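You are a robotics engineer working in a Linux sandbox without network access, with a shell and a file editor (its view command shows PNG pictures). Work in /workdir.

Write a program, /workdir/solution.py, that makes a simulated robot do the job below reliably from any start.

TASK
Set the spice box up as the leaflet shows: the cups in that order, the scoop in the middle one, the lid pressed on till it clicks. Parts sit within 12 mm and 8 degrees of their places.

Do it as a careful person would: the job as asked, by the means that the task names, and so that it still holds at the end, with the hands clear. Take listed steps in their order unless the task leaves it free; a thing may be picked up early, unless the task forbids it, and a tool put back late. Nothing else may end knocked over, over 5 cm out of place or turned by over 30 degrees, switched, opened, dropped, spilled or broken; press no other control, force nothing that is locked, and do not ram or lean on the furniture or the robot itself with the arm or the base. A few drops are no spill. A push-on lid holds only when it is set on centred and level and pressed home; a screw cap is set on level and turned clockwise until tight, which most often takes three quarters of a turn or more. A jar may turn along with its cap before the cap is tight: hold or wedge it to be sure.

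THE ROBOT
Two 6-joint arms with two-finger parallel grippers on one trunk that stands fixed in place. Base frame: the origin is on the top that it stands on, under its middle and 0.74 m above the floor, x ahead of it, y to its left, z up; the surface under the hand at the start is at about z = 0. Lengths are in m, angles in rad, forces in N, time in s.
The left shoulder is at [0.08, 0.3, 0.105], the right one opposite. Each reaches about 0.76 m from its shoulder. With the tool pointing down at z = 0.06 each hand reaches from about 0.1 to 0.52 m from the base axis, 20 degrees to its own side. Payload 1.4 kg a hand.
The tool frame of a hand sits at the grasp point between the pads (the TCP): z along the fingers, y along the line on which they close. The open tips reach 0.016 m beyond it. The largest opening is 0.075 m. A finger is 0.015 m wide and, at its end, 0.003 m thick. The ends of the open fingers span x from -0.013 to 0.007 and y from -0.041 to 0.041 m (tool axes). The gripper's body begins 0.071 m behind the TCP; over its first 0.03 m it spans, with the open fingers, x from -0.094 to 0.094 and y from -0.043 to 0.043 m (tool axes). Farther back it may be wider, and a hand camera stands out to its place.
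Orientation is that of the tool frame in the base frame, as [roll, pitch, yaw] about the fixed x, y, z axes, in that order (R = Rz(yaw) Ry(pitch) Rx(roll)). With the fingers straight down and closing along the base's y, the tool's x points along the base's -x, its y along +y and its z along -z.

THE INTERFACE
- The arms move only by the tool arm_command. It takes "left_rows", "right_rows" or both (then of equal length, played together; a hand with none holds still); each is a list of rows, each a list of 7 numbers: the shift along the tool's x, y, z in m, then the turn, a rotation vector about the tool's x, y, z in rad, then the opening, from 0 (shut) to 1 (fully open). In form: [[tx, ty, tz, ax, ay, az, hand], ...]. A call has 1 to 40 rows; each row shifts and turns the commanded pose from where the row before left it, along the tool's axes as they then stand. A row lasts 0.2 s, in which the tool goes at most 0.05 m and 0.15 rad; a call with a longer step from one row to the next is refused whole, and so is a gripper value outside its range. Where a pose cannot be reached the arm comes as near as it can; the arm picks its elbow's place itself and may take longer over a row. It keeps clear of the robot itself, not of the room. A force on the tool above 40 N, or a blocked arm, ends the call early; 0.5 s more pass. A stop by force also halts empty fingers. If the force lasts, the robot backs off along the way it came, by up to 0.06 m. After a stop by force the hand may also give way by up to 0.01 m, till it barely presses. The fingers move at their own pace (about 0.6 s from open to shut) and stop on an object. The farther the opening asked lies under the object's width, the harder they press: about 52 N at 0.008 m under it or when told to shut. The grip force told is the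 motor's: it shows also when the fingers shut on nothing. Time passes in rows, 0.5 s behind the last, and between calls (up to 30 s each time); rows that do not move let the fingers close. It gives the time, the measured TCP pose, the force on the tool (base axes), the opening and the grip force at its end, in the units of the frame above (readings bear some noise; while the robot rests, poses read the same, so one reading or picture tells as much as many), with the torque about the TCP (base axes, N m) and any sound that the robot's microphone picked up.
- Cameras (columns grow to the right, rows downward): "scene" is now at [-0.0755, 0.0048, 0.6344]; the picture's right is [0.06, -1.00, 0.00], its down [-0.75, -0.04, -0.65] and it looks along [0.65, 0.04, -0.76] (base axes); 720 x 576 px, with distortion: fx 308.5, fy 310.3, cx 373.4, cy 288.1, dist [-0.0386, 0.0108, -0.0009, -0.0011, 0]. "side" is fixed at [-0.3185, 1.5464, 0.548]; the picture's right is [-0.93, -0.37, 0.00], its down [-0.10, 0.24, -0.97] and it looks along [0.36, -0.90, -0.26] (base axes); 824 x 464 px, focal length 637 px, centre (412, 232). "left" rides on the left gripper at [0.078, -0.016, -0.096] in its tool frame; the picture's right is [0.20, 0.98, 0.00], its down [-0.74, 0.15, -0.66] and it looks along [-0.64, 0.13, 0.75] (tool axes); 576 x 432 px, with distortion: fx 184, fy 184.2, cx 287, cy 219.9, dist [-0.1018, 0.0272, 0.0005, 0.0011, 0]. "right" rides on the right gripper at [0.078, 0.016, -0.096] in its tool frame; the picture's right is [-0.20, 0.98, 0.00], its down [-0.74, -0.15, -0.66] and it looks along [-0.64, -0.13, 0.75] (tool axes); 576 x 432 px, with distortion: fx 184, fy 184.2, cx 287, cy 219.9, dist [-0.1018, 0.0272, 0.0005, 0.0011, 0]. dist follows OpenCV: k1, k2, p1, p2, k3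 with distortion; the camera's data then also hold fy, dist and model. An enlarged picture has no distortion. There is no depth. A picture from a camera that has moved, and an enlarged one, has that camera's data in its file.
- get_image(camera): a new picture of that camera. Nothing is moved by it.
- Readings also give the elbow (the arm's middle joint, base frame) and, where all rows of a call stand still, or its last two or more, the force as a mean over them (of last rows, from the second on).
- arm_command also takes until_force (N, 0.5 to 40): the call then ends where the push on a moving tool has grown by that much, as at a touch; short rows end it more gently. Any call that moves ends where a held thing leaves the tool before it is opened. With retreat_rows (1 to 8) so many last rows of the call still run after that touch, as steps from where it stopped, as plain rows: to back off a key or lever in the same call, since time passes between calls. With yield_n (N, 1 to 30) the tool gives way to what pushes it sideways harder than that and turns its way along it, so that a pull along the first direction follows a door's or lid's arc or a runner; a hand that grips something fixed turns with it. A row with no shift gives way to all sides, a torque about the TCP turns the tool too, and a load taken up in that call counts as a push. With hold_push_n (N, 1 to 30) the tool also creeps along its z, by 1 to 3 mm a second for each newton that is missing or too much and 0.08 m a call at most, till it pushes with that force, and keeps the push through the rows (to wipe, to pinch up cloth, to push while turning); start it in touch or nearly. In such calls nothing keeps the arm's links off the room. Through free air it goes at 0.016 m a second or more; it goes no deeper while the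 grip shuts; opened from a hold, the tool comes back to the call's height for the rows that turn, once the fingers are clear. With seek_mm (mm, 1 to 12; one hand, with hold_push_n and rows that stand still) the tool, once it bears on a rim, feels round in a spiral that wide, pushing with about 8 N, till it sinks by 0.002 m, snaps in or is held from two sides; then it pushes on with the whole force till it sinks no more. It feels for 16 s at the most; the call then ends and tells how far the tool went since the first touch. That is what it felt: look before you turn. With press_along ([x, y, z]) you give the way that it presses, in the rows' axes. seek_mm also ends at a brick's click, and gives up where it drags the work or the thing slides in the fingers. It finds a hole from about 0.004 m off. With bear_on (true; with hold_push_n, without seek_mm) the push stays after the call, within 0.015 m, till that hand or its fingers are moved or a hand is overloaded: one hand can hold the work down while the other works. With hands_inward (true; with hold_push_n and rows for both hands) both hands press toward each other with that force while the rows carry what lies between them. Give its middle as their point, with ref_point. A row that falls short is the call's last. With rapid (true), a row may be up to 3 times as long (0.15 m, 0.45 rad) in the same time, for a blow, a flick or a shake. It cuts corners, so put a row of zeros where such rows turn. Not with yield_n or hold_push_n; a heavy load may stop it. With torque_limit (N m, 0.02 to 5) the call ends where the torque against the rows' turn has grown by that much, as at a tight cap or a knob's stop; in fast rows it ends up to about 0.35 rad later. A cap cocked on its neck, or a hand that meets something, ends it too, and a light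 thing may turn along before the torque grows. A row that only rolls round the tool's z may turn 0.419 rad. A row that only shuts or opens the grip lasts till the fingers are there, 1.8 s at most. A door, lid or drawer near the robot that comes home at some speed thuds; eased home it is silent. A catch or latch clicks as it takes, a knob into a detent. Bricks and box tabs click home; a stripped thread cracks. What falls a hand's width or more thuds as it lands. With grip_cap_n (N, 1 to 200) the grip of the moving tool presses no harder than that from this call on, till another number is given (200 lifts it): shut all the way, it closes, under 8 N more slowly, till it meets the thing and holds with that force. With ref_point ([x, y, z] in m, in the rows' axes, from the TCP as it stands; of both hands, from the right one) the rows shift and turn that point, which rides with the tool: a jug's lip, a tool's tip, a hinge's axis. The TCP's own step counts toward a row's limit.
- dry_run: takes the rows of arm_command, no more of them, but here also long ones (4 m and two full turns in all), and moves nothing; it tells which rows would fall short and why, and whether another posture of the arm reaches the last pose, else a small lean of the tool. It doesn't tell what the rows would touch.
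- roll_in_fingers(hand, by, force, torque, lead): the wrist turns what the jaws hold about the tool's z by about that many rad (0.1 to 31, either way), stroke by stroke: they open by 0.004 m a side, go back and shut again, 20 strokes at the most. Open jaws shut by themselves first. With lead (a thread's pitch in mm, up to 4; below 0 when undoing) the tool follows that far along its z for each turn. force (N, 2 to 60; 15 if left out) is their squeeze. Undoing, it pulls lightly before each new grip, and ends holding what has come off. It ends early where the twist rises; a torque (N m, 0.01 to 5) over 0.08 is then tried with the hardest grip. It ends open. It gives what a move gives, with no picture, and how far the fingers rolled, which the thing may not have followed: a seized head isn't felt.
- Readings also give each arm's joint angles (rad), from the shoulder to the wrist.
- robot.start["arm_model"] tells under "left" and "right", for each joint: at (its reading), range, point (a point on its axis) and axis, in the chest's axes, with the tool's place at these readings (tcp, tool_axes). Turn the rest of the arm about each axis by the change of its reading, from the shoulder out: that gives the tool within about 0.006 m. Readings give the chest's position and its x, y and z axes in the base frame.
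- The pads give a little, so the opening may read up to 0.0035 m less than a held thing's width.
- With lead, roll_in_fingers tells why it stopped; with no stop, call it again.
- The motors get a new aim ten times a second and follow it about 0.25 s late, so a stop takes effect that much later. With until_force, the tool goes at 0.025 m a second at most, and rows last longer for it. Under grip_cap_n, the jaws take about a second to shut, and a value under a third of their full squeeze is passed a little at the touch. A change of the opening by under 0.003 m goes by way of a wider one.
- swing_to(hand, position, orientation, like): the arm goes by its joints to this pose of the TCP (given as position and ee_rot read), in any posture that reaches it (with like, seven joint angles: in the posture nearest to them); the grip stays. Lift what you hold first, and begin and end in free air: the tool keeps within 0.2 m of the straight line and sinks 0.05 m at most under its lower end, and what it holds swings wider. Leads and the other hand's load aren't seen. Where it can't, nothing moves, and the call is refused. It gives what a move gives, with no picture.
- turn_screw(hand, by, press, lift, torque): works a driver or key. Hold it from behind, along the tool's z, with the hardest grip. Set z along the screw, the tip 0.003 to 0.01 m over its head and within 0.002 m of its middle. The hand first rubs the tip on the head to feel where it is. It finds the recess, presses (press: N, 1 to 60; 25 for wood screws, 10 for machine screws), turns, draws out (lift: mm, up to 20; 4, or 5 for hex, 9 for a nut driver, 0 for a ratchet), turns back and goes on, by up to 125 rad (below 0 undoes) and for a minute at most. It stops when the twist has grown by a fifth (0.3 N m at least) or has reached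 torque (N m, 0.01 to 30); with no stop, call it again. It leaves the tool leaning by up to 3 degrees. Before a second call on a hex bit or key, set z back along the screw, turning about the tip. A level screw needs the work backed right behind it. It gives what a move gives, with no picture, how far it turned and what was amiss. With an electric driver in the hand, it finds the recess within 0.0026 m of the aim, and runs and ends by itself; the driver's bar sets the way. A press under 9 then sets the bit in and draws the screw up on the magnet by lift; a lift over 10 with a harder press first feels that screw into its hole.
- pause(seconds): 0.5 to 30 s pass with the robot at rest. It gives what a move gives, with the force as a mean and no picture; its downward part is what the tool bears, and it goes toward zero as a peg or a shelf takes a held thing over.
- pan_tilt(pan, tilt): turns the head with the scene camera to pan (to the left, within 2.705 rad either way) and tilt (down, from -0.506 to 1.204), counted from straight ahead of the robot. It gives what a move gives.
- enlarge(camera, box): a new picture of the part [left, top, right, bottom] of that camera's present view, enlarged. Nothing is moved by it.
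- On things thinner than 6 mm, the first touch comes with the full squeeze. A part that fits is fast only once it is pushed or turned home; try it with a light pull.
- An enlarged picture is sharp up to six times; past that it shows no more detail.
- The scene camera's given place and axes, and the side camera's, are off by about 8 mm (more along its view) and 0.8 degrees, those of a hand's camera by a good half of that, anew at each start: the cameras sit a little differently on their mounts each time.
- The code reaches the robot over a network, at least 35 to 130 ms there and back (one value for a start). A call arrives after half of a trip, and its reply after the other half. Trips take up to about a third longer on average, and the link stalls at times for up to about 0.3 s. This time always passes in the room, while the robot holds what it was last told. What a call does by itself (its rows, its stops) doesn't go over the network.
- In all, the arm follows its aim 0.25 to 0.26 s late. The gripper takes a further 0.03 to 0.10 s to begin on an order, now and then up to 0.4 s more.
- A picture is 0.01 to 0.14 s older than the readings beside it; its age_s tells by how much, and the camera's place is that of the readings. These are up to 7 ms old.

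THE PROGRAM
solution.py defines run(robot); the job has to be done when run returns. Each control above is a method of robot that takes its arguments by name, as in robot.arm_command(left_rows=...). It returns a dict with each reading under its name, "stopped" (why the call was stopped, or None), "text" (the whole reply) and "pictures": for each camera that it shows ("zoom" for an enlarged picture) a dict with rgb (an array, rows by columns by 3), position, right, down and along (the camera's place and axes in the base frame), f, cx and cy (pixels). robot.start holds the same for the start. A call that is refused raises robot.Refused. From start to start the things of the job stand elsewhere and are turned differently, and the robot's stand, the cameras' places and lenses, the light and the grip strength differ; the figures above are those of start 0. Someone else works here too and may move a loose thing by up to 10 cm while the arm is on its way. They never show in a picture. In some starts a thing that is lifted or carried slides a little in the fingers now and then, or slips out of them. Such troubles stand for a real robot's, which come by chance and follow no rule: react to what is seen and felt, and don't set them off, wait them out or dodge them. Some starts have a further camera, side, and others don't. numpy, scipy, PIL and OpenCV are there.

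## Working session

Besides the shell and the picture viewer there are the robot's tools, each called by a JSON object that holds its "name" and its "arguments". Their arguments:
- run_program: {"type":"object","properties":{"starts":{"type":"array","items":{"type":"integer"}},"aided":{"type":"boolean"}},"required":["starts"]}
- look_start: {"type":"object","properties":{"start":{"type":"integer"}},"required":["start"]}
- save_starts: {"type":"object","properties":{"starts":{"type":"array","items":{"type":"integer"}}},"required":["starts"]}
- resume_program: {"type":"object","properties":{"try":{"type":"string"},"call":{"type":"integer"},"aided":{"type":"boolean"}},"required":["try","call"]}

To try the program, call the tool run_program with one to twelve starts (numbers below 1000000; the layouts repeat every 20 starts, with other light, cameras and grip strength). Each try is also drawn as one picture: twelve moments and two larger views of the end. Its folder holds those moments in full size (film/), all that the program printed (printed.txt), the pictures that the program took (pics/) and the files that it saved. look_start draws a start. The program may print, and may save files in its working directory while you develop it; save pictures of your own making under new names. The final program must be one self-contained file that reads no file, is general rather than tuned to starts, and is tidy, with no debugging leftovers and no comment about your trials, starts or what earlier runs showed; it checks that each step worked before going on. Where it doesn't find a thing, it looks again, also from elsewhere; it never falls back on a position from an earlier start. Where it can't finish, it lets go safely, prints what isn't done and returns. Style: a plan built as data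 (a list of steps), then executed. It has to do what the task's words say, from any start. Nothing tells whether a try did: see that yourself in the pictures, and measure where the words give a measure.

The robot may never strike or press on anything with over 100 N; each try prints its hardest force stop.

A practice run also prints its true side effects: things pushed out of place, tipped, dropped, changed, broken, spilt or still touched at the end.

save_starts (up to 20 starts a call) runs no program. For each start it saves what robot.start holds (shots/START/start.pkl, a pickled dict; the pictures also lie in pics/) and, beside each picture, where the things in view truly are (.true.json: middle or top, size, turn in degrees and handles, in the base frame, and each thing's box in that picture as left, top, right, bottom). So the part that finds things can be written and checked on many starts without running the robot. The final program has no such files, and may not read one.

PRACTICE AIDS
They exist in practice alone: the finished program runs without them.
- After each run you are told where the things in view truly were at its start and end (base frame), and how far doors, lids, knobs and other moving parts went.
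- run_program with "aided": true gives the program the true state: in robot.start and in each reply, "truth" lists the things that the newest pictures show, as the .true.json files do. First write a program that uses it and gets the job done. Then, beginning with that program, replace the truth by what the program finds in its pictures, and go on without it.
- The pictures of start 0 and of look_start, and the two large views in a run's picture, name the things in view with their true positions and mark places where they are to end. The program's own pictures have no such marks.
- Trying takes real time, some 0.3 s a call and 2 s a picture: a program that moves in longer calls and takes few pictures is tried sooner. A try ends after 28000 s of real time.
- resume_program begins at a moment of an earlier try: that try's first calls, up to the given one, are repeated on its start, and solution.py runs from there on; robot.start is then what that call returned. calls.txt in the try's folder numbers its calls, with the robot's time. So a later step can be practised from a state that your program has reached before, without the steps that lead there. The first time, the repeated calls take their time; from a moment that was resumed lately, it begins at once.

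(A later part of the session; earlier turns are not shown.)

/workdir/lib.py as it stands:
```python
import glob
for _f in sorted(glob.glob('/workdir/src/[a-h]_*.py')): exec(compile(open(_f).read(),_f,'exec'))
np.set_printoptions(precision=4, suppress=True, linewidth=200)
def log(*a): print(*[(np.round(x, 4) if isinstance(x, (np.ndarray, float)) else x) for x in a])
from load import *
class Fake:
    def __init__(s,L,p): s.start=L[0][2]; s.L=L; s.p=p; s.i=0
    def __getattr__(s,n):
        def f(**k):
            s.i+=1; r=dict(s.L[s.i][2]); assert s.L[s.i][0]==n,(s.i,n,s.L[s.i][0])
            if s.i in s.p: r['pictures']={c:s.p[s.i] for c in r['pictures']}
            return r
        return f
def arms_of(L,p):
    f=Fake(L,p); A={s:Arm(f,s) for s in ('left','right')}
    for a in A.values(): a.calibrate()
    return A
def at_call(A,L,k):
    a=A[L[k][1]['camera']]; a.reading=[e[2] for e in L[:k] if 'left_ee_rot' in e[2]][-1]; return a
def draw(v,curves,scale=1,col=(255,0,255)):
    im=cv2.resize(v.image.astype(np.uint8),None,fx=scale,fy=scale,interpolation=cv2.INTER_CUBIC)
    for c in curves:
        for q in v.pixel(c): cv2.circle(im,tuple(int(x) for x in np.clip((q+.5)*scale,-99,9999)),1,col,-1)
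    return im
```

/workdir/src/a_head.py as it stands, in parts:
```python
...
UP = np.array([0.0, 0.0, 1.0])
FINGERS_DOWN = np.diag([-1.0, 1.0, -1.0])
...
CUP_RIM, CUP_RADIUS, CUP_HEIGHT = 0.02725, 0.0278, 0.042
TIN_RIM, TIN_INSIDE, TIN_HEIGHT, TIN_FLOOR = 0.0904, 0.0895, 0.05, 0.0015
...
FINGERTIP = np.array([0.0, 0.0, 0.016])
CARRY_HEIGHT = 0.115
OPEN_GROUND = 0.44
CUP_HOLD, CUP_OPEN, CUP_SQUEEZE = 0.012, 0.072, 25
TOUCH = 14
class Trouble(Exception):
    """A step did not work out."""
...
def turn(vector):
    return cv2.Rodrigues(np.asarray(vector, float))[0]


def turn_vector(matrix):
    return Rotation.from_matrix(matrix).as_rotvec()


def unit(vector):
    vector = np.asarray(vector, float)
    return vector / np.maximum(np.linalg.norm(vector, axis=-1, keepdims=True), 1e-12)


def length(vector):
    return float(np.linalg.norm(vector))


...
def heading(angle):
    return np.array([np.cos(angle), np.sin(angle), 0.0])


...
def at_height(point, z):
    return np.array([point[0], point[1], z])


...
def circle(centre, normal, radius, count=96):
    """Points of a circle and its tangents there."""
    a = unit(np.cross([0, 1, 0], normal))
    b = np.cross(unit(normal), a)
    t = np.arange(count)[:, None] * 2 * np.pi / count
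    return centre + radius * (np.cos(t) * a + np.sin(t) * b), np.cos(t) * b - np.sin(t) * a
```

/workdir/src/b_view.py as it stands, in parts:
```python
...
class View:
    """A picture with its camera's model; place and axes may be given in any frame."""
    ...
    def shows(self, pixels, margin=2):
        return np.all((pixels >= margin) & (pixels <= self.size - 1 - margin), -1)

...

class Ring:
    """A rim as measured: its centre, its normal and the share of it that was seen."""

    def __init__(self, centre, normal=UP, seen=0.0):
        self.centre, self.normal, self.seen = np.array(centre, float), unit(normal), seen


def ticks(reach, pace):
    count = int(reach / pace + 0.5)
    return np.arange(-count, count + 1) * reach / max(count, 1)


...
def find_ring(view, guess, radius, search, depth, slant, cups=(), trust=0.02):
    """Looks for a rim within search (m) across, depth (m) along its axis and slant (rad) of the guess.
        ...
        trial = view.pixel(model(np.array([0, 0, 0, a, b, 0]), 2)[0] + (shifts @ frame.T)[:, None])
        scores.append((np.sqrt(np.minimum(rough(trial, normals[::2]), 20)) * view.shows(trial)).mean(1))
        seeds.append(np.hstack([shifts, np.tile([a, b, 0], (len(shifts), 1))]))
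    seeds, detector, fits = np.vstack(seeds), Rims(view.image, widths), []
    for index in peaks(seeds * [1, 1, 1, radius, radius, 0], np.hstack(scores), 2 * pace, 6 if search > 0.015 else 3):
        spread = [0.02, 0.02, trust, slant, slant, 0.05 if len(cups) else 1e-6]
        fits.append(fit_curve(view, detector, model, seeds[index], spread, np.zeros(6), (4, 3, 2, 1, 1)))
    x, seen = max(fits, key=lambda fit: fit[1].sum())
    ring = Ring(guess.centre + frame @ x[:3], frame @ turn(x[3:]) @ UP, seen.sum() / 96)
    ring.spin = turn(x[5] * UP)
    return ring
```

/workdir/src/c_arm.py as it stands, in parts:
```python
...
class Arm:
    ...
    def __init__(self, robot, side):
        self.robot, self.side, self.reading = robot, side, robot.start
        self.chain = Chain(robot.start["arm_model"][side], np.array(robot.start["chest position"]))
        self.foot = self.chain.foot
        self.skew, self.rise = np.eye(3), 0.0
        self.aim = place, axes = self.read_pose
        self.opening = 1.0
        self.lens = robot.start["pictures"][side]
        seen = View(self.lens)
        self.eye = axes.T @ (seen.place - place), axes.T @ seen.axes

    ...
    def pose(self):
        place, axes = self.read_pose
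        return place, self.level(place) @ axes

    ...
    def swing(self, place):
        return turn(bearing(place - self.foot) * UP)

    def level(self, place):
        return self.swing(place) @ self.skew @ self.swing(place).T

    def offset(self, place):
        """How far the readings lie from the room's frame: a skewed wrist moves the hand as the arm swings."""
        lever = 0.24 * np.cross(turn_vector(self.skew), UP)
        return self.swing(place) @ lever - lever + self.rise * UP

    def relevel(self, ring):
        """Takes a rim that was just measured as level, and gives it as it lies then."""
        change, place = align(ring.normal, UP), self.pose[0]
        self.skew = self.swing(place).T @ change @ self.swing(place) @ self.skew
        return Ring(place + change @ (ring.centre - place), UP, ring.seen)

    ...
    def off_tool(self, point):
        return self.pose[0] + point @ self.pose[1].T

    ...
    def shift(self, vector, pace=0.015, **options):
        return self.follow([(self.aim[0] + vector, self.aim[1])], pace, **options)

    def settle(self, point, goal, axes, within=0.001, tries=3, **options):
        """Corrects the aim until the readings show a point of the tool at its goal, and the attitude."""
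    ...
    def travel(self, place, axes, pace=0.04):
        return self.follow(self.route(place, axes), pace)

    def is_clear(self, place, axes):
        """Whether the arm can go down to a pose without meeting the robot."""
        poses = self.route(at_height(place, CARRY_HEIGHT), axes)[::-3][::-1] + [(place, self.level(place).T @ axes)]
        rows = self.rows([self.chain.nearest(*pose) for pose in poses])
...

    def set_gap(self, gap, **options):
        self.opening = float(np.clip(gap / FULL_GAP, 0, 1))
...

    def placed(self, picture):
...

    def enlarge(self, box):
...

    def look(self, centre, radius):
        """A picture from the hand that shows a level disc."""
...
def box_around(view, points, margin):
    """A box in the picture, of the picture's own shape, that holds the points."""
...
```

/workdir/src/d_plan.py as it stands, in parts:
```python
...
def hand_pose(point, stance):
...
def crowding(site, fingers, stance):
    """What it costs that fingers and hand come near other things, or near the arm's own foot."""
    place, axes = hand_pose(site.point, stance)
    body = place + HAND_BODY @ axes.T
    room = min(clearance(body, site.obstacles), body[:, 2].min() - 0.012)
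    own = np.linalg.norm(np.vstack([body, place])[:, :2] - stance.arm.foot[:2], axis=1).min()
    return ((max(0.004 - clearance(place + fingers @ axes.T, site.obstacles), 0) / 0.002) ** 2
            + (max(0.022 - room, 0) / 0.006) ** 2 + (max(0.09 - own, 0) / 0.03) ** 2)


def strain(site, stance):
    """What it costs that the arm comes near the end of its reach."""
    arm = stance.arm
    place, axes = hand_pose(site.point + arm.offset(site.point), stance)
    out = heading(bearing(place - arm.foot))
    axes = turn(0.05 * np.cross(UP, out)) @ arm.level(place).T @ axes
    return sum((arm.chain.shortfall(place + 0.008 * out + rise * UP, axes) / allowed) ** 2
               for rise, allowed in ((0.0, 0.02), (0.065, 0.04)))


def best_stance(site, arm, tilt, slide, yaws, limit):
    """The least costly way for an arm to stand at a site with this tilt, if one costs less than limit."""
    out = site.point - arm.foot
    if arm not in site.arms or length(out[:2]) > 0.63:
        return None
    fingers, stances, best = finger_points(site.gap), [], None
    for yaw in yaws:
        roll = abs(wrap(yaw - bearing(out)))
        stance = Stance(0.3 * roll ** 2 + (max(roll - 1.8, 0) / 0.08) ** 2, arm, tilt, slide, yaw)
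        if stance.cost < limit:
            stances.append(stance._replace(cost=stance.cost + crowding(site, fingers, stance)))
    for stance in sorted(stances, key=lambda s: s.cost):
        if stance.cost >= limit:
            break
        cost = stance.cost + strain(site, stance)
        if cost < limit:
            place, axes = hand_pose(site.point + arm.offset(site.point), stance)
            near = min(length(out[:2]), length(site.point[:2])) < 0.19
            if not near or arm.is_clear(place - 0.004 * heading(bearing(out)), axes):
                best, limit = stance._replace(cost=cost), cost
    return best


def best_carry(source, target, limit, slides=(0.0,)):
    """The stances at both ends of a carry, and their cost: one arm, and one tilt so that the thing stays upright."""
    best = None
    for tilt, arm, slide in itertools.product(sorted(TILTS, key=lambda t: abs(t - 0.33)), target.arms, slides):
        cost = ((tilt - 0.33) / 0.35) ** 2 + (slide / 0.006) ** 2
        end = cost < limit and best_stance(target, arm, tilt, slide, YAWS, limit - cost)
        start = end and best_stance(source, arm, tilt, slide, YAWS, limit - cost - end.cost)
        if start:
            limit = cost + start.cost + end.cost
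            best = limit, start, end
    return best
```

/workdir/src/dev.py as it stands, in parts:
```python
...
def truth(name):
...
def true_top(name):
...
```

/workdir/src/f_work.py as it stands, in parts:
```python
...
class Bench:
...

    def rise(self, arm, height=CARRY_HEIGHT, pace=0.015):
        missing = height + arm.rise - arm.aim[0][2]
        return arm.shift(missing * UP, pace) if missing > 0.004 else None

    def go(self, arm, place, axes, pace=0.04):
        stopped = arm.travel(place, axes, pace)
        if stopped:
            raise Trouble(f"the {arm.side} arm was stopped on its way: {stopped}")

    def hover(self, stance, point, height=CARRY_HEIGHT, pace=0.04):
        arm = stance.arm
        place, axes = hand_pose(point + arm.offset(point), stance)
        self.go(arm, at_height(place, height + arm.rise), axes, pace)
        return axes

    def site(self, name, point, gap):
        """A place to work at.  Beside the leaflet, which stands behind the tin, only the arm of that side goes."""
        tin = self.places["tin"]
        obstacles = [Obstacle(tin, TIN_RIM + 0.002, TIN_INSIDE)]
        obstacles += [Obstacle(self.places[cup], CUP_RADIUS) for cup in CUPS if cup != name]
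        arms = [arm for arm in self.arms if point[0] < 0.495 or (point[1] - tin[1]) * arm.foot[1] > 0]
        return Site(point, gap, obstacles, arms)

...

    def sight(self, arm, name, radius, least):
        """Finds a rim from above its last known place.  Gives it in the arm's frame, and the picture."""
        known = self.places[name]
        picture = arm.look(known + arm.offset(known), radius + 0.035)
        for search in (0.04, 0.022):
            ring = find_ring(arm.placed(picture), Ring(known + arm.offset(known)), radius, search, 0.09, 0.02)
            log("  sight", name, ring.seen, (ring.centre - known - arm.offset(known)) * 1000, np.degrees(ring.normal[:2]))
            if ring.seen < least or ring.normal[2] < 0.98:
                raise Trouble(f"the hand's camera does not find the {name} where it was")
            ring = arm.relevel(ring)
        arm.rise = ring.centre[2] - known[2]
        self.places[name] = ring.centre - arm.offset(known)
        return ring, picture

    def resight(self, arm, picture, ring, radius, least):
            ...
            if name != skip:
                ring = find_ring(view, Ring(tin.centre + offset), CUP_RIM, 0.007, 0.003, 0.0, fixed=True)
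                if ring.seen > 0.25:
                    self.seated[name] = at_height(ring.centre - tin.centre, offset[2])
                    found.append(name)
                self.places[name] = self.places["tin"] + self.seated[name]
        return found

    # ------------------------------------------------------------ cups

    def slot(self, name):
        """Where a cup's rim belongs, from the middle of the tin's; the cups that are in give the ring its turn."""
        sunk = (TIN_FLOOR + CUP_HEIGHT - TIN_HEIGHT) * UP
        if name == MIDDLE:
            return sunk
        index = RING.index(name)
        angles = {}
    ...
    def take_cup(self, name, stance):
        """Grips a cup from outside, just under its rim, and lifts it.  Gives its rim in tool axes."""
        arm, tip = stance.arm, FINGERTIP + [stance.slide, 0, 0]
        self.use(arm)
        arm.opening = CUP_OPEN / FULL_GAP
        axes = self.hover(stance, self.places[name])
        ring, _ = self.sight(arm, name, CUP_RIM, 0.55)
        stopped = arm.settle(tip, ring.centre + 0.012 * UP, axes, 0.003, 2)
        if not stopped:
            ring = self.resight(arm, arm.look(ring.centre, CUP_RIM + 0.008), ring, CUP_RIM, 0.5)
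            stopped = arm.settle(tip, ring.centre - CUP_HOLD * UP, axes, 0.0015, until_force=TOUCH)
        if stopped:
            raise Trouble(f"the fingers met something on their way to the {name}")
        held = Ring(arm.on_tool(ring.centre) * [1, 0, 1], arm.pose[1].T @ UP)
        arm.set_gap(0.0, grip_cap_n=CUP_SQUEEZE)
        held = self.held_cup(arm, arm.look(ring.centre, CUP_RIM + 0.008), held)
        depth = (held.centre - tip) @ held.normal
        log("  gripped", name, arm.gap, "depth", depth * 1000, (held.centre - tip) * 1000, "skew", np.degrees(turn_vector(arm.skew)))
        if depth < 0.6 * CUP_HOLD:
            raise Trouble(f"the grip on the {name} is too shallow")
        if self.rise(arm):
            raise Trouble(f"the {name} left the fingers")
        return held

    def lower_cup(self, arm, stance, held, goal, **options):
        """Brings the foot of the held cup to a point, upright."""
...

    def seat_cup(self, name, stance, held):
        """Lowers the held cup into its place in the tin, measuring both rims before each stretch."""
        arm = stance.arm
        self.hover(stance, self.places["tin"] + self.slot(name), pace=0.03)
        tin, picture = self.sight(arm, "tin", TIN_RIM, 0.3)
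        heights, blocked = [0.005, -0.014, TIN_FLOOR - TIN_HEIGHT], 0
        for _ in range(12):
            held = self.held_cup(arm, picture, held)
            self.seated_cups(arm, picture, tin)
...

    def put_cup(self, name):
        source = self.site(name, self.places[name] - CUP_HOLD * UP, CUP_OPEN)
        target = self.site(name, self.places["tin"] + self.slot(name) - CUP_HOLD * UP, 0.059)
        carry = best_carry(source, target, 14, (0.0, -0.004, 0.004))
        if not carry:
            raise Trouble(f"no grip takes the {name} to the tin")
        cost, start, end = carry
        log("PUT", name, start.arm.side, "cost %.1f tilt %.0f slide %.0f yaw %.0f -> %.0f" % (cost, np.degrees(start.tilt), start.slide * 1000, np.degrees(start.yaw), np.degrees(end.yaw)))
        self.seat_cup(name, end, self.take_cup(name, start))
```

View /workdir/pics/m.png

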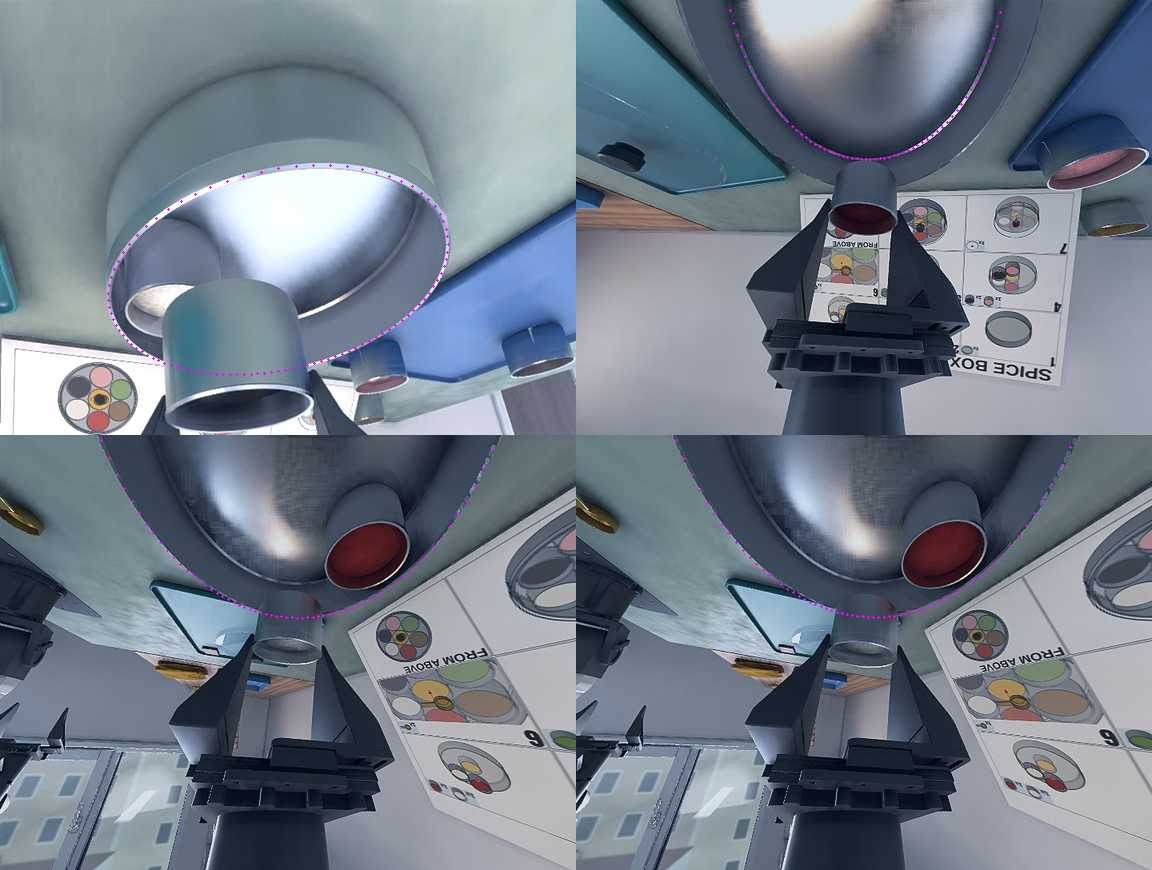

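```bash
cd /workdir
python3 - <<'E'
s=open('/workdir/src/c_arm.py').read()
a=s.index('    def offset(self'); b=s.index('    def relevel')
s=s[:a]+'''    def offset(self, place, axes):
        """How far the readings lie from the room's frame at a pose: the skew acts on the hand's length."""
        error = turn_vector(self.skew)
        return np.cross(axes @ HAND, self.swing(place) @ error) - np.cross(FINGERS_DOWN @ HAND, error) + self.rise * UP

'''+s[b:]
open('/workdir/src/c_arm.py','w').write(s)
s=open('/workdir/src/a_head.py').read()
s=s.replace("CARRY_HEIGHT = 0.115\n","HAND = np.array([0.0, 0.0, 0.24])\nCARRY_HEIGHT = 0.12\n")
open('/workdir/src/a_head.py','w').write(s)
s=open('/workdir/src/d_plan.py').read()
s=s.replace("hand_pose(site.point + arm.offset(site.point), stance)","hand_pose(site.point, stance)")
s=s.replace("if not near or arm.is_clear(place - 0.004","if not near or arm.is_clear(place + arm.offset(place, axes) - 0.004")
s=s.replace("cost = ((tilt - 0.33) / 0.35) ** 2 + (slide","cost = ((tilt - 0.3) / 0.35) ** 2 + (max(tilt - 0.45, 0) / 0.11) ** 2 + (slide")
s=s.replace("place + 0.008 * out + rise * UP","place + arm.offset(place, axes) + 0.008 * out + rise * UP")
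open('/workdir/src/d_plan.py','w').write(s)

s=open('/workdir/src/f_work.py').read()
a=s.index('    def rise(self'); b=s.index('    def site(self')
s=s[:a]+'''    def rise(self, arm, height=CARRY_HEIGHT, pace=0.015):
        missing = height + max(arm.offset(*arm.pose)[2], 0) - arm.aim[0][2]
        return arm.shift(missing * UP, pace) if missing > 0.004 else None

    def go(self, arm, place, axes, pace=0.04):
        stopped = arm.travel(place, axes, pace)
        if stopped:
            raise Trouble(f"the {arm.side} arm was stopped on its way: {stopped}")

    def hover(self, stance, point, height=CARRY_HEIGHT, pace=0.04):
        place, axes = hand_pose(point, stance)
        offset = stance.arm.offset(place, axes)
        self.go(stance.arm, at_height(place + offset, height + max(offset[2], 0)), axes, pace)
        return axes

'''+s[b:]
a=s.index('    def sight(self'); b=s.index('    # ------------------------------------------------------------ cups')
s=s[:a]+'''    def sight(self, arm, name, radius, least, cups=()):
        """Finds a rim from near its last known place.  Gives it in the arm's frame, and the picture."""
        known = self.places[name]
        rounds = [(0.025, 0.018, 0.04)] if arm.levelled else [(0.05, 0.02, 0.11), (0.025, 0.018, 0.03)]
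        picture = arm.look(known + arm.offset(*arm.pose), radius + rounds[0][0] + 0.012)
        for search, depth, slant in rounds:
            ring = find_ring(arm.placed(picture), Ring(known + arm.offset(*arm.pose)), radius, search, depth, slant, cups)
            log("  sight", name, ring.seen, (ring.centre - known - arm.offset(*arm.pose)) * 1000, np.degrees(ring.normal[:2]))
            if ring.seen < least or ring.normal[2] < 0.985:
                raise Trouble(f"the hand's camera does not find the {name} where it was")
            ring = arm.relevel(ring)
        arm.rise += 0.5 * (ring.centre - known - arm.offset(*arm.pose))[2]
        self.places[name] = at_height(ring.centre - arm.offset(*arm.pose), known[2])
        data(arm, name, ring)
        return ring, picture

    def sight_tin(self, arm):
        """Measures the tin and the cups in it from where all of its rim shows."""
        tin, picture = self.sight(arm, "tin", TIN_RIM, 0.45, list(self.seated.values()))
        self.seated = {name: tin.spin @ offset for name, offset in self.seated.items()}
        return tin, self.measure_seated(arm, picture, tin)

    def track_tin(self, arm, tin, around):
        """Measures the tin anew from close by, with whatever rims show around a point."""
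        picture = arm.look(around - 0.03 * unit(at_height(around - arm.placed(arm.lens).place, 0.0)), 0.07)
        ring = find_ring(arm.placed(picture), tin, TIN_RIM, 0.006, 0.003, 0.006, list(self.seated.values()), 0.003)
        log("    track", ring.seen, (ring.centre - tin.centre) * 1000, np.degrees(ring.normal[:2]), np.degrees(turn_vector(ring.spin)[2]))
        if ring.seen < 0.15:
            return tin
        self.seated = {name: ring.spin @ offset for name, offset in self.seated.items()}
        tin = arm.relevel(ring)
        self.measure_seated(arm, picture, tin)
        return tin

    def measure_seated(self, arm, picture, tin):
        """Measures where the cups stand in the tin.  Gives the names of those that the picture shows."""
        view, found = arm.placed(picture), []
        for name, offset in self.seated.items():
            ring = find_ring(view, Ring(tin.centre + offset), CUP_RIM, 0.006, 0.0, 0.003, trust=0.0004)
            if ring.seen > 0.35:
                self.seated[name] = at_height(ring.centre - tin.centre, offset[2])
                found.append(name)
            self.places[name] = self.places["tin"] + self.seated[name]
        return found

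    def held_cup(self, arm, held):
        """Measures the rim of the cup in the fingers, in tool axes."""
        box = box_around(View(arm.lens, *arm.eye), circle(held.centre, held.normal, CUP_RIM + 0.008)[0], 4)
        ring = find_ring(View(arm.enlarge(box), *arm.eye), held, CUP_RIM, 0.006, 0.004, 0.1)
        if ring.seen < 0.45 or abs(arm.gap - 0.055) > 0.004:
            log("  held?", ring.seen, arm.gap)
            raise Trouble("the cup is no longer in the fingers")
        return ring

'''+s[b:]
a=s.index('            ring = self.resight(arm, arm.look(ring.centre, CUP_RIM'); b=s.index('        if stopped:\n            raise Trouble(f"the fingers met')
s=s[:a]+'''            ring = find_ring(arm.placed(arm.look(ring.centre, CUP_RIM + 0.01)), ring, CUP_RIM, 0.008, 0.004, 0.03)
            if ring.seen < 0.5:
                raise Trouble(f"the {name} is no longer under the hand")
            ring = arm.relevel(ring)
            stopped = arm.settle(tip, ring.centre - CUP_HOLD * UP, axes, 0.0015, until_force=TOUCH)
'''+s[b:]
s=s.replace("held = self.held_cup(arm, arm.look(ring.centre, CUP_RIM + 0.008), held)","held = self.held_cup(arm, held)")
a=s.index('    def seat_cup(self'); b=s.index('    def put_cup')
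s=s[:a]+'''    def overlook(self, stance, pace=0.04):
        self.hover(stance, self.places["tin"] - 0.065 * heading(stance.yaw), pace=pace)
        return self.sight_tin(stance.arm)

    def seat_cup(self, name, stance, held):
        """Lowers the held cup into its place in the tin, measuring both before each stretch."""
        arm = stance.arm
        tin, _ = self.overlook(stance, 0.03)
        held = self.held_cup(arm, held)
        self.lower_cup(arm, stance, held, tin.centre + at_height(self.slot(name), 0.016), tries=1)
        heights = [0.005, -0.014, TIN_FLOOR - TIN_HEIGHT]
        for _ in range(12):
            goal = tin.centre + at_height(self.slot(name), heights[0])
            entering = len(heights) < 3
            stopped = self.lower_cup(arm, stance, held, goal, within=0.0012 if entering else 0.0007,
                                     tries=1 if entering else 3, until_force=TOUCH)
            if stopped and len(heights) == 2:
                heights.insert(0, 0.005)
                self.lower_cup(arm, stance, held, goal + 0.019 * UP, tries=1)
            if stopped:
                held = self.held_cup(arm, held)
            tin = self.track_tin(arm, tin, goal)
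            foot = arm.off_tool(held.centre - CUP_HEIGHT * held.normal) - tin.centre
            miss = at_height(self.slot(name) - foot, 0.0)
            log("  seat", name, "foot", foot * 1000, "true", (true_top(name) - true_top("tin") - 0.042 * UP) * 1000, "miss", miss[:2] * 1000, "lean", np.degrees((arm.pose[1] @ held.normal)[:2]), arm.reading[arm.side + '_ft_force'])
            if foot[2] < heights[0] + 0.0025 and (len(heights) < 3 or length(miss) < 0.0014):
                heights.pop(0)
            if not heights:
                break
        else:
            raise Trouble(f"the {name} does not go down into the tin")
        self.seated[name] = at_height(foot, self.slot(name)[2])
        arm.set_gap(arm.gap + 0.005)
        self.rise(arm)
        _, found = self.overlook(stance)
        log("  seated", name, found, self.seated[name] * 1000, (self.seated[name] - self.slot(name)) * 1000)
        if name not in found or length(self.seated[name] - self.slot(name)) > 0.007:
            del self.seated[name]
            raise Trouble(f"the {name} does not stand in its place")

'''+s[b:]
open('/workdir/src/f_work.py','w').write(s)
s=open('/workdir/src/c_arm.py').read()
s=s.replace("self.skew, self.rise = np.eye(3), 0.0","self.skew, self.rise, self.levelled = np.eye(3), 0.0, False")
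s=s.replace("        return Ring(place + change @ (ring.centre - place), UP, ring.seen)","        self.levelled = True\n        return ring._replace(centre=place + change @ (ring.centre - place), normal=UP)")
open('/workdir/src/c_arm.py','w').write(s)
s=open('/workdir/src/b_view.py').read()
a=s.index('class Ring:'); b=s.index('def ticks')
s=s[:a]+'''# A rim as measured: seen is the share of it that showed, spin the turn of the cups that were fitted with it.
Ring = namedtuple("Ring", "centre normal seen spin", defaults=(UP, 0.0, np.eye(3)))


'''+s[b:]
s=s.replace('''    ring = Ring(guess.centre + frame @ x[:3], frame @ turn(x[3:]) @ UP, seen.sum() / 96)
    ring.spin = turn(x[5] * UP)
    return ring''','''    return Ring(guess.centre + frame @ x[:3], frame @ turn(x[3:]) @ UP, seen.sum() / 96, turn(x[5] * UP))''')
open('/workdir/src/b_view.py','w').write(s)
E
cat >> src/dev.py <<'E'
def data(arm, name, ring):
    if truth("round spice tin") and name in _NAMES:
        _DATA.append((arm.side, np.array(arm.reading[arm.side + "_joint angles"]), arm.read_pose, arm.level(arm.pose[0]), ring.centre, true_top(name), name))
        _pickle.dump(_DATA, open("data.pkl", "wb"))
_DATA = []
E
./build.sh; python3 -c "import solution"
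```

```text
(no output)
```

{"name": "run_program", "arguments": {"starts": [0,6,7], "aided": true}}

```text
start 0: the program ran to its end; ended at 310 s after 259 calls; force stops 0; side effects: none; picture: runs/011_start0/film.png
truly, at the start (base frame, m): round spice tin middle [0.354, -0.034, 0.025], turned -4.0 degrees; turmeric cup middle [0.578, 0.2, 0.021], turned -34.0 degrees; red chilli cup middle [0.416, 0.182, 0.025], turned 29.0 degrees; coconut cup middle [0.307, 0.278, 0.025], turned -102.0 degrees; mustard seed cup middle [0.283, 0.173, 0.025], turned 108.0 degrees; pink salt cup middle [0.43, 0.407, 0.021], turned -5.0 degrees; cardamom cup middle [0.176, 0.184, 0.021], turned 138.0 degrees; cumin cup middle [0.393, 0.281, 0.025], turned 33.0 degrees; spice scoop middle [0.221, -0.277, 0.008], turned 94.0 degrees; spice tin lid middle [0.378, -0.29, 0.023], turned -89.0 degrees; teal tray middle [0.361, -0.32, 0.006], turned -89.0 degrees; blue tray middle [0.369, 0.235, 0.006], turned -90.0 degrees; leaflet middle [0.64, -0.116, 0.133], turned -90.0 degrees; tea masala tin middle [0.429, 0.342, -0.281], turned -96.0 degrees; sev box middle [0.326, 0.342, -0.293], turned -87.0 degrees; pickle jar middle [0.429, 0.438, -0.28], turned -82.0 degrees
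truly, at the end (base frame, m): round spice tin middle [0.355, -0.035, 0.025], turned -4.0 degrees; turmeric cup middle [0.358, -0.037, 0.025], turned -74.0 degrees; red chilli cup middle [0.416, -0.03, 0.025], turned 36.0 degrees; coconut cup middle [0.395, -0.081, 0.025], turned -142.0 degrees; mustard seed cup middle [0.339, -0.094, 0.025], turned 27.0 degrees; pink salt cup middle [0.299, -0.052, 0.025], turned -36.0 degrees; cardamom cup middle [0.312, 0.006, 0.025], turned 57.0 degrees; cumin cup middle [0.375, 0.019, 0.025], turned -98.0 degrees; spice scoop middle [0.221, -0.277, 0.008], turned 94.0 degrees; spice tin lid middle [0.378, -0.29, 0.023], turned -89.0 degrees; blue tray middle [0.369, 0.235, 0.006], turned -90.0 degrees; leaflet middle [0.64, -0.116, 0.133], turned -90.0 degrees; folded yellow t-shirt middle [0.183, -0.759, 0.03], turned -89.0 degrees; folded yellow t-shirt middle [0.187, -0.755, 0.01], turned -91.0 degrees; teal tray middle [0.361, -0.32, 0.006], turned -89.0 degrees; brown carton left wall middle [0.379, 0.095, -0.312], turned to 2.0 degrees (shut 90.0, open 0.0)
truly, parts that move: brown carton left bottom flap turns from 90 (shut) to 0 (open) degrees: 0 at the start, 0 to 0 on the way, 0 at the end; brown carton left wall turns from 90 (shut) to 0 (open) degrees: 2 at the start, 2 to 2 on the way, 2 at the end; brown carton front bottom flap turns from 90 (shut) to 0 (open) degrees: 0 at the start, 0 to 0 on the way, 0 at the end

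start 6: the program crashed; ended at 237 s after 189 calls; force stops 0; side effects: none; picture: runs/011_start6/film.png
truly, at the start (base frame, m): round spice tin middle [0.379, -0.055, 0.025], turned -176.0 degrees; turmeric cup middle [0.61, 0.298, 0.021], turned 131.0 degrees; red chilli cup middle [0.422, 0.442, 0.021], turned -61.0 degrees; coconut cup middle [0.364, 0.19, 0.025], turned 12.0 degrees; mustard seed cup middle [0.203, 0.216, 0.021], turned -179.0 degrees; pink salt cup middle [0.462, 0.144, 0.025], turned 177.0 degrees; cardamom cup middle [0.194, 0.094, 0.021], turned -71.0 degrees; cumin cup middle [0.373, 0.302, 0.025], turned 26.0 degrees; spice scoop middle [0.154, -0.162, 0.006], turned 82.0 degrees; spice tin lid middle [0.411, -0.363, 0.023], turned 165.0 degrees; blue tray middle [0.369, 0.235, 0.006], turned -90.0 degrees; teal tray middle [0.378, -0.339, 0.006], turned -84.0 degrees; leaflet middle [0.639, 0.007, 0.133], turned -91.0 degrees; tea masala tin middle [0.429, 0.342, -0.281], turned -96.0 degrees
truly, at the end (base frame, m): round spice tin middle [0.379, -0.056, 0.025], turned -176.0 degrees; turmeric cup middle [0.61, 0.298, 0.021], turned 131.0 degrees; red chilli cup middle [0.435, -0.057, 0.025], turned -102.0 degrees; coconut cup middle [0.41, -0.108, 0.025], turned -57.0 degrees; mustard seed cup middle [0.349, -0.105, 0.025], turned 179.0 degrees; pink salt cup middle [0.462, 0.144, 0.025], turned 177.0 degrees; cardamom cup middle [0.194, 0.094, 0.021], turned -71.0 degrees; cumin cup middle [0.373, 0.302, 0.025], turned 26.0 degrees; spice scoop middle [0.154, -0.162, 0.006], turned 82.0 degrees; spice tin lid middle [0.411, -0.363, 0.023], turned 165.0 degrees; folded yellow t-shirt middle [0.183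, -0.759, 0.03], turned -89.0 degrees; folded yellow t-shirt middle [0.187, -0.755, 0.01], turned -91.0 degrees
Traceback (most recent call last):
  File "solution.py", line 916, in run
    b.put_cup(name); break
    ~~~~~~~~~^^^^^^
  File "solution.py", line 862, in put_cup
    self.seat_cup(name, end, self.take_cup(name, start))
    ~~~~~~~~~~~~~^^^^^^^^^^^^^^^^^^^^^^^^^^^^^^^^^^^^^^^
  File "solution.py", line 844, in seat_cup
    raise Trouble(f"the {name} does not go down into the tin")
<run_path>.Trouble: the mustard does not go down into the tin

During handling of the above exception, another exception occurred:

Traceback (most recent call last):
  File "solution.py", line 921, in run
    a.set_gap(0.065); b.park(a)
                      ~~~~~~^^^
  File "solution.py", line 676, in park
    self.go(arm, arm.foot + heading(azimuth) * radius + height * UP, attitude(azimuth, 0.4))
    ~~~~~~~^^^^^^^^^^^^^^^^^^^^^^^^^^^^^^^^^^^^^^^^^^^^^^^^^^^^^^^^^^^^^^^^^^^^^^^^^^^^^^^^^
  File "solution.py", line 692, in go
    raise Trouble(f"the {arm.side} arm was stopped on its way: {stopped}")
<run_path>.Trouble: the left arm was stopped on its way: the arm fell short

start 7: the program ran to its end; ended at 292 s after 438 calls; force stops 0; side effects: none; picture: runs/011_start7/film.png
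truly, at the start (base frame, m): round spice tin middle [0.367, 0.073, 0.025], turned -95.0 degrees; turmeric cup middle [0.197, 0.176, 0.021], turned 115.0 degrees; red chilli cup middle [0.44, 0.27, 0.025], turned -176.0 degrees; coconut cup middle [0.162, 0.003, 0.021], turned -47.0 degrees; mustard seed cup middle [0.286, 0.379, 0.025], turned -90.0 degrees; pink salt cup middle [0.153, 0.344, 0.021], turned 13.0 degrees; cardamom cup middle [0.547, 0.335, 0.021], turned 153.0 degrees; cumin cup middle [0.37, 0.438, 0.025], turned 15.0 degrees; spice scoop middle [0.29, -0.321, 0.018], turned 93.0 degrees; spice tin lid middle [0.34, -0.159, 0.023], turned -94.0 degrees; blue tray middle [0.369, 0.335, 0.006], turned -90.0 degrees; teal tray middle [0.369, -0.19, 0.006], turned -91.0 degrees; leaflet middle [0.633, 0.064, 0.133], turned -91.0 degrees; blue basket middle [0.414, -0.688, 0.018], turned 0.0 degrees; folded yellow t-shirt middle [0.187, -0.655, 0.01], turned -91.0 degrees; folded yellow t-shirt middle [0.183, -0.659, 0.03], turned -89.0 degrees
truly, at the end (base frame, m): round spice tin middle [0.367, 0.074, 0.025], turned -95.0 degrees; turmeric cup middle [0.368, 0.074, 0.025], turned 95.0 degrees; red chilli cup middle [0.426, 0.074, 0.025], turned 173.0 degrees; coconut cup middle [0.397, 0.021, 0.025], turned -57.0 degrees; mustard seed cup middle [0.341, 0.021, 0.025], turned -70.0 degrees; pink salt cup middle [0.308, 0.069, 0.025], turned -78.0 degrees; cardamom cup middle [0.331, 0.123, 0.025], turned 94.0 degrees; cumin cup middle [0.393, 0.127, 0.025], turned 54.0 degrees; spice scoop middle [0.29, -0.321, 0.018], turned 93.0 degrees; spice tin lid middle [0.34, -0.159, 0.023], turned -94.0 degrees; teal tray middle [0.369, -0.19,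 0.006], turned -91.0 degrees; folded yellow t-shirt middle [0.183, -0.659, 0.03], turned -89.0 degrees; folded yellow t-shirt middle [0.187, -0.655, 0.01], turned -91.0 degrees; leaflet middle [0.633, 0.064, 0.133], turned -91.0 degrees; blue tray middle [0.369, 0.335, 0.006], turned -90.0 degrees
```

```bash
cd /workdir; grep -E "PUT|seat|TROUBLE|STOP|track|END" runs/011_start0/log.txt | cut -c1-190 | head -48; echo; grep -vE "track" runs/011_start6/log.txt | cut -c1-190 | head -44
```

```text
[8 6s] PUT turmeric left cost 0.7 tilt 25 slide 0 yaw -10 -> -50
[27 34s]     track 0.583 [-0.77 -1.11  0.61] [-0.36  0.31] -0.0
[27 34s]   seat turmeric foot [0.82 1.03 1.97] true [1. 1. 2.] miss [-0.82 -1.03] lean [ 0.39 -0.2 ] [-0.6, 1.0, -1.1]
[29 35s]     track 0.667 [ 0.24 -0.26 -0.1 ] [0.15 0.02] -0.0
[29 35s]   seat turmeric foot [  1.03   0.25 -12.69] true [  1.   1. -13.] miss [-1.03 -0.25] lean [-0.14 -0.02] [1.8, -0.9, -0.3]
[31 37s]     track 0.594 [ 0.21 -0.3  -0.06] [ 0.18 -0.1 ] -0.0
[31 37s]   seat turmeric foot [ -0.39   2.01 -44.42] true [  0.   2. -45.] miss [ 0.39 -2.01] lean [-0.4   0.16] [-0.4, 0.1, 0.3]
[33 38s]     track 0.604 [-0.24 -0.36 -0.65] [-0.01  0.16] 0.0
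[33 38s]   seat turmeric foot [  1.94  -1.41 -45.66] true [  2.  -1. -46.] miss [-1.94  1.41] lean [-0.25  0.28] [-1.7, 1.6, 3.9]
[35 39s]     track 0.615 [-0.63 -0.4  -0.27] [-0.04  0.  ] -0.0
[35 39s]   seat turmeric foot [  1.97  -1.53 -45.77] true [  2.  -1. -46.] miss [-1.97  1.53] lean [-0.25  0.32] [-0.2, 0.6, 8.3]
[37 40s]     track 0.552 [-0.31 -0.05 -0.54] [ 0.05 -0.22] 0.0
[37 40s]   seat turmeric foot [  2.61  -2.06 -45.9 ] true [  3.  -2. -46.] miss [-2.61  2.06] lean [-0.41  0.66] [-3.1, 4.7, 8.6]
[39 41s]     track 0.615 [-0.63 -0.29 -0.07] [-0.   0.1] 0.0
[39 41s]   seat turmeric foot [  2.71  -2.08 -46.04] true [  3.  -2. -46.] miss [-2.71  2.08] lean [-0.64  0.29] [-1.1, 2.8, 11.0]
[43 46s]   seated turmeric ['turmeric'] [ 3.84 -3.57 -6.5 ] [ 3.84 -3.57  0.  ]
[43 46s] PUT chilli left cost 0.1 tilt 20 slide 0 yaw -20 -> -10
[59 65s]     track 0.427 [1.82 1.44 1.62] [-0.29  0.46] 1.733
[59 65s]   seat chilli foot [58.18 -0.96  0.8 ] true [57.  0.  2.] miss [2.35 0.96] lean [ 0.47 -0.68] [2.9, -3.7, 0.7]
[63 68s]     track 0.448 [ 0.24 -0.01 -0.36] [ 0.05 -0.11] -0.587
[63 68s]   seat chilli foot [60.58  0.66  4.76] true [60.  1.  6.] miss [-0.17 -0.66] lean [-0.16  0.07] [-3.9, 3.8, -2.8]
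[65 69s]     track 0.438 [ 0.11 -0.76  1.03] [0.37 0.59] 1.625
[65 69s]   seat chilli foot [ 60.9    1.58 -16.21] true [ 61.   1. -14.] miss [-0.51 -1.58] lean [-0.05 -0.76] [-1.5, 2.3, -2.5]
[67 71s]     track 0.458 [-0.22 -1.05  2.06] [ 0.5  -0.01] 1.422
[67 71s]   seat chilli foot [ 60.45   2.71 -48.24] true [ 60.   2. -45.] miss [-0.08 -2.71] lean [-0.68 -0.46] [2.2, -3.4, 1.8]
[71 76s]   seated chilli ['turmeric', 'chilli'] [59.63  2.96 -6.5 ] [-1.32  2.96  0.  ]
[71 76s] PUT coconut left cost 0.4 tilt 25 slide 0 yaw -10 -> -70
[88 101s]     track 0.688 [-3.97 -4.7   0.44] [-1.3 -0.2] 3.37
[88 101s]   seat coconut foot [ 34.44 -48.29   4.95] true [ 33. -51.   5.] miss [-0.69 -2.27] lean [1.28 0.22] [-0.3, -0.2, 0.2]
[91 103s]     track 0.854 [-0.12  0.3   1.71] [-0.09  0.05] -0.896
[91 103s]   seat coconut foot [ 33.63 -51.15   3.18] true [ 32. -53.   4.] miss [-0.48  0.45] lean [-0.11 -0.01] [3.2, -3.3, -0.3]
[93 104s]     track 0.844 [ 1.57 -0.56  0.29] [0.32 0.21] 1.443
[93 104s]   seat coconut foot [ 32.02 -49.33 -15.64] true [ 31. -53. -14.] miss [2.14 0.12] lean [-0.12 -0.35] [0.0, -0.3, -1.1]
[95 107s]     track 0.927 [1.21 0.13 1.03] [1.05 0.46] 0.217
[95 107s]   seat coconut foot [ 34.12 -47.83 -45.28] true [ 32. -51. -42.] miss [ 0.27 -1.2 ] lean [-1.15 -0.37] [-0.5, 0.3, 0.6]
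[97 108s]     track 0.969 [-0.11  0.18  0.11] [0.03 0.05] 0.063
[97 108s]   seat coconut foot [ 33.55 -48.01 -47.97] true [ 32. -52. -45.] miss [ 0.89 -0.99] lean [-0.54 -0.5 ] [-3.1, 3.1, -1.4]
[101 112s]   seated coconut ['turmeric', 'chilli', 'coconut'] [ 33.08 -46.26  -6.5 ] [0.22 4.71 0.  ]
[101 112s] PUT mustard left cost 0.3 tilt 20 slide 0 yaw -30 -> -110
[117 134s]     track 0.625 [-2.71 -2.91  2.23] [ 0.17 -0.2 ] 1.281
[117 134s]   seat mustard foot [-24.1  -48.54   2.6 ] true [-24. -48.   3.] miss [-3.1 -4.3] lean [-0.03  0.01] [-1.6, 3.2, -1.3]
[121 137s]     track 1.01 [-0.26  0.07  1.7 ] [-0.48  0.43] -0.11
[121 137s]   seat mustard foot [-26.82 -52.67   2.53] true [-26. -52.   4.] miss [-0.42 -0.13] lean [ 0.58 -0.49] [1.5, -2.2, 0.4]
[123 138s]     track 1.031 [ 0.69 -0.2   0.39] [-0.07  0.16] -0.029
[123 138s]   seat mustard foot [-29.59 -51.25 -14.57] true [-29. -51. -12.] miss [ 2.33 -1.53] lean [ 0.61 -0.76] [2.3, -3.5, -0.7]
[125 141s]     track 0.812 [ 0.23 -1.08 -0.11] [-0.17 -0.15] 0.555
[125 141s]   seat mustard foot [-28.37 -51.62 -45.41] true [-27. -52. -43.] miss [ 2.15 -1.58] lean [-0.21  0.2 ] [1.2, -1.2, 0.4]
[127 142s]     track 0.781 [ 1.01  0.36 -0.65] [ 0.07 -0.02] 0.575

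[4 2s] calibrate left [ -5.24   0.92   1.8   -3.06 -15.95 -11.59] 0.99
[8 5s] calibrate right [ -2.92  -1.95  -1.09  -0.11 -19.75   1.07] 0.99
[8 5s] PUT turmeric left cost 1.0 tilt 30 slide 0 yaw 0 -> -50
[11 15s]   sight turmeric 0.583 [20.21  1.9  30.77] [-8.62  0.65]
[11 15s]   sight turmeric 0.604 [15.95  2.34 13.98] [-0.2   0.04]
[14 18s] TROUBLE the turmeric is no longer under the hand
[18 27s] PUT turmeric left cost 0.2 tilt 25 slide 0 yaw 0 -> -50
[20 36s]   sight turmeric 0.958 [16.39  0.91 12.57] [-1.02  0.39]
[23 38s] TROUBLE the turmeric is no longer under the hand
[27 47s] PUT chilli left cost 0.2 tilt 25 slide 0 yaw 20 -> -20
[29 52s]   sight chilli 1.0 [ -1.15  -6.81 -14.4 ] [3.76 1.58]
[35 58s]   gripped chilli 0.055 depth 11.408 [ -4.52   0.29 -10.48] skew [1.09 6.56 0.06]
[38 65s]   sight tin 0.656 [ 5.63 -3.27 -4.59] [1.05 0.1 ]
[44 72s]   seat chilli foot [59.47 -0.81  5.29] true [54. -5.  4.] miss [-0.77  0.81] lean [0.18 0.17] [-3.6, 3.6, -1.2]
[46 73s]   seat chilli foot [ 56.88   1.1  -17.14] true [ 52.  -2. -19.] miss [ 1.82 -1.1 ] lean [ 0.3  -0.35] [-1.7, 1.3, -0.5]
[48 75s]   seat chilli foot [ 58.83  -0.34 -43.9 ] true [ 54.  -3. -46.] miss [-0.13  0.34] lean [-0.03 -0.04] [1.4, -3.4, 2.6]
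[50 76s]   seat chilli foot [ 59.3   -0.82 -45.37] true [ 54.  -4. -46.] miss [-0.6   0.82] lean [-0.25  0.19] [1.1, -0.7, 8.8]
[52 77s]   seat chilli foot [ 59.81  -0.84 -45.85] true [ 55.  -4. -46.] miss [-1.11  0.84] lean [-0.38  0.34] [-0.3, -1.5, 10.3]
[54 78s]   seat chilli foot [ 59.96  -1.15 -46.54] true [ 55.  -4. -46.] miss [-1.26  1.15] lean [-0.45  0.47] [-3.2, 3.7, 6.5]
[58 83s]   sight tin 1.042 [ 0.2   0.05 -0.32] [-0.36  0.03]
[58 83s]   seated chilli ['chilli'] [56.41 -4.46 -6.5 ] [-2.29 -4.46  0.  ]
[58 83s] PUT coconut left cost 2.7 tilt 25 slide 0 yaw -20 -> -90
[60 91s]   sight coconut 0.865 [ 5.72 -1.08 -4.04] [-0.89 -0.28]
[65 96s]   gripped coconut 0.055 depth 12.564 [ -6.07   0.22 -11.03] skew [0.93 6.47 0.04]
[68 101s]   sight tin 0.823 [ 7.36 -0.92  0.23] [0.29 0.35]
[74 108s]   seat coconut foot [ 25.32 -49.58  -0.75] true [ 25. -49.   1.] miss [-0.93 -3.81] lean [ 0.26 -0.12] [1.2, -1.7, 0.8]
[78 110s]   seat coconut foot [ 24.92 -51.42   5.71] true [ 24. -52.   7.] miss [ 0.59 -1.44] lean [0.5 0.3] [-3.1, 3.5, -3.2]
[82 113s]   seat coconut foot [ 26.24 -54.23   6.78] true [ 25. -55.   9.] miss [-0.33  1.56] lean [-0.39  0.42] [-3.0, 4.5, -3.2]
[84 114s]   seat coconut foot [ 24.96 -52.88   4.74] true [ 24. -54.   8.] miss [1.09 0.28] lean [0.1  0.03] [-3.6, 3.7, -3.3]
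[86 115s]   seat coconut foot [ 23.96 -53.15 -17.41] true [ 23. -53. -15.] miss [ 0.75 -0.09] lean [ 0.47 -0.58] [3.6, -4.8, 0.3]
[88 117s]   seat coconut foot [ 26.96 -54.32 -47.89] true [ 26. -53. -45.] miss [-2.21  1.09] lean [-0.  -0.1] [3.5, -4.3, 0.5]
[92 122s]   sight tin 0.427 [-9.83 25.11  1.9 ] [-3.17 -1.67]
[92 122s] TROUBLE the hand's camera does not find the tin where it was
[96 134s] PUT coconut left cost 1.9 tilt 30 slide 4 yaw -20 -> -80
[98 143s]   sight coconut 0.125 [12.38 25.25 17.79] [ 0.03 -0.17]
[98 143s] TROUBLE the hand's camera does not find the coconut where it was
[103 150s] PUT mustard left cost 0.7 tilt 25 slide 0 yaw 20 -> -110
[105 158s]   sight mustard 1.0 [-0.58 -6.93  0.07] [2.2  0.99]
[108 161s] TROUBLE the mustard is no longer under the hand
[132 170s] PUT mustard left cost 1.2 tilt 20 slide 0 yaw -110 -> -110
[134 182s]   sight mustard 1.0 [ 7.48  3.46 -2.81] [-1.12 -2.87]
[140 188s]   gripped mustard 0.056 depth 11.862 [ -4.38   0.2  -11.04] skew [-0.1  6.   0. ]
[143 194s]   sight tin 0.865 [ 4.12 -3.09  1.21] [0.49 1.13]
[149 200s]   seat mustard foot [-28.6  -43.76   1.74] true [-29. -43.   3.] miss [-3.52 -5.37] lean [ 0.27 -0.41] [-2.1, 3.8, -2.6]
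```

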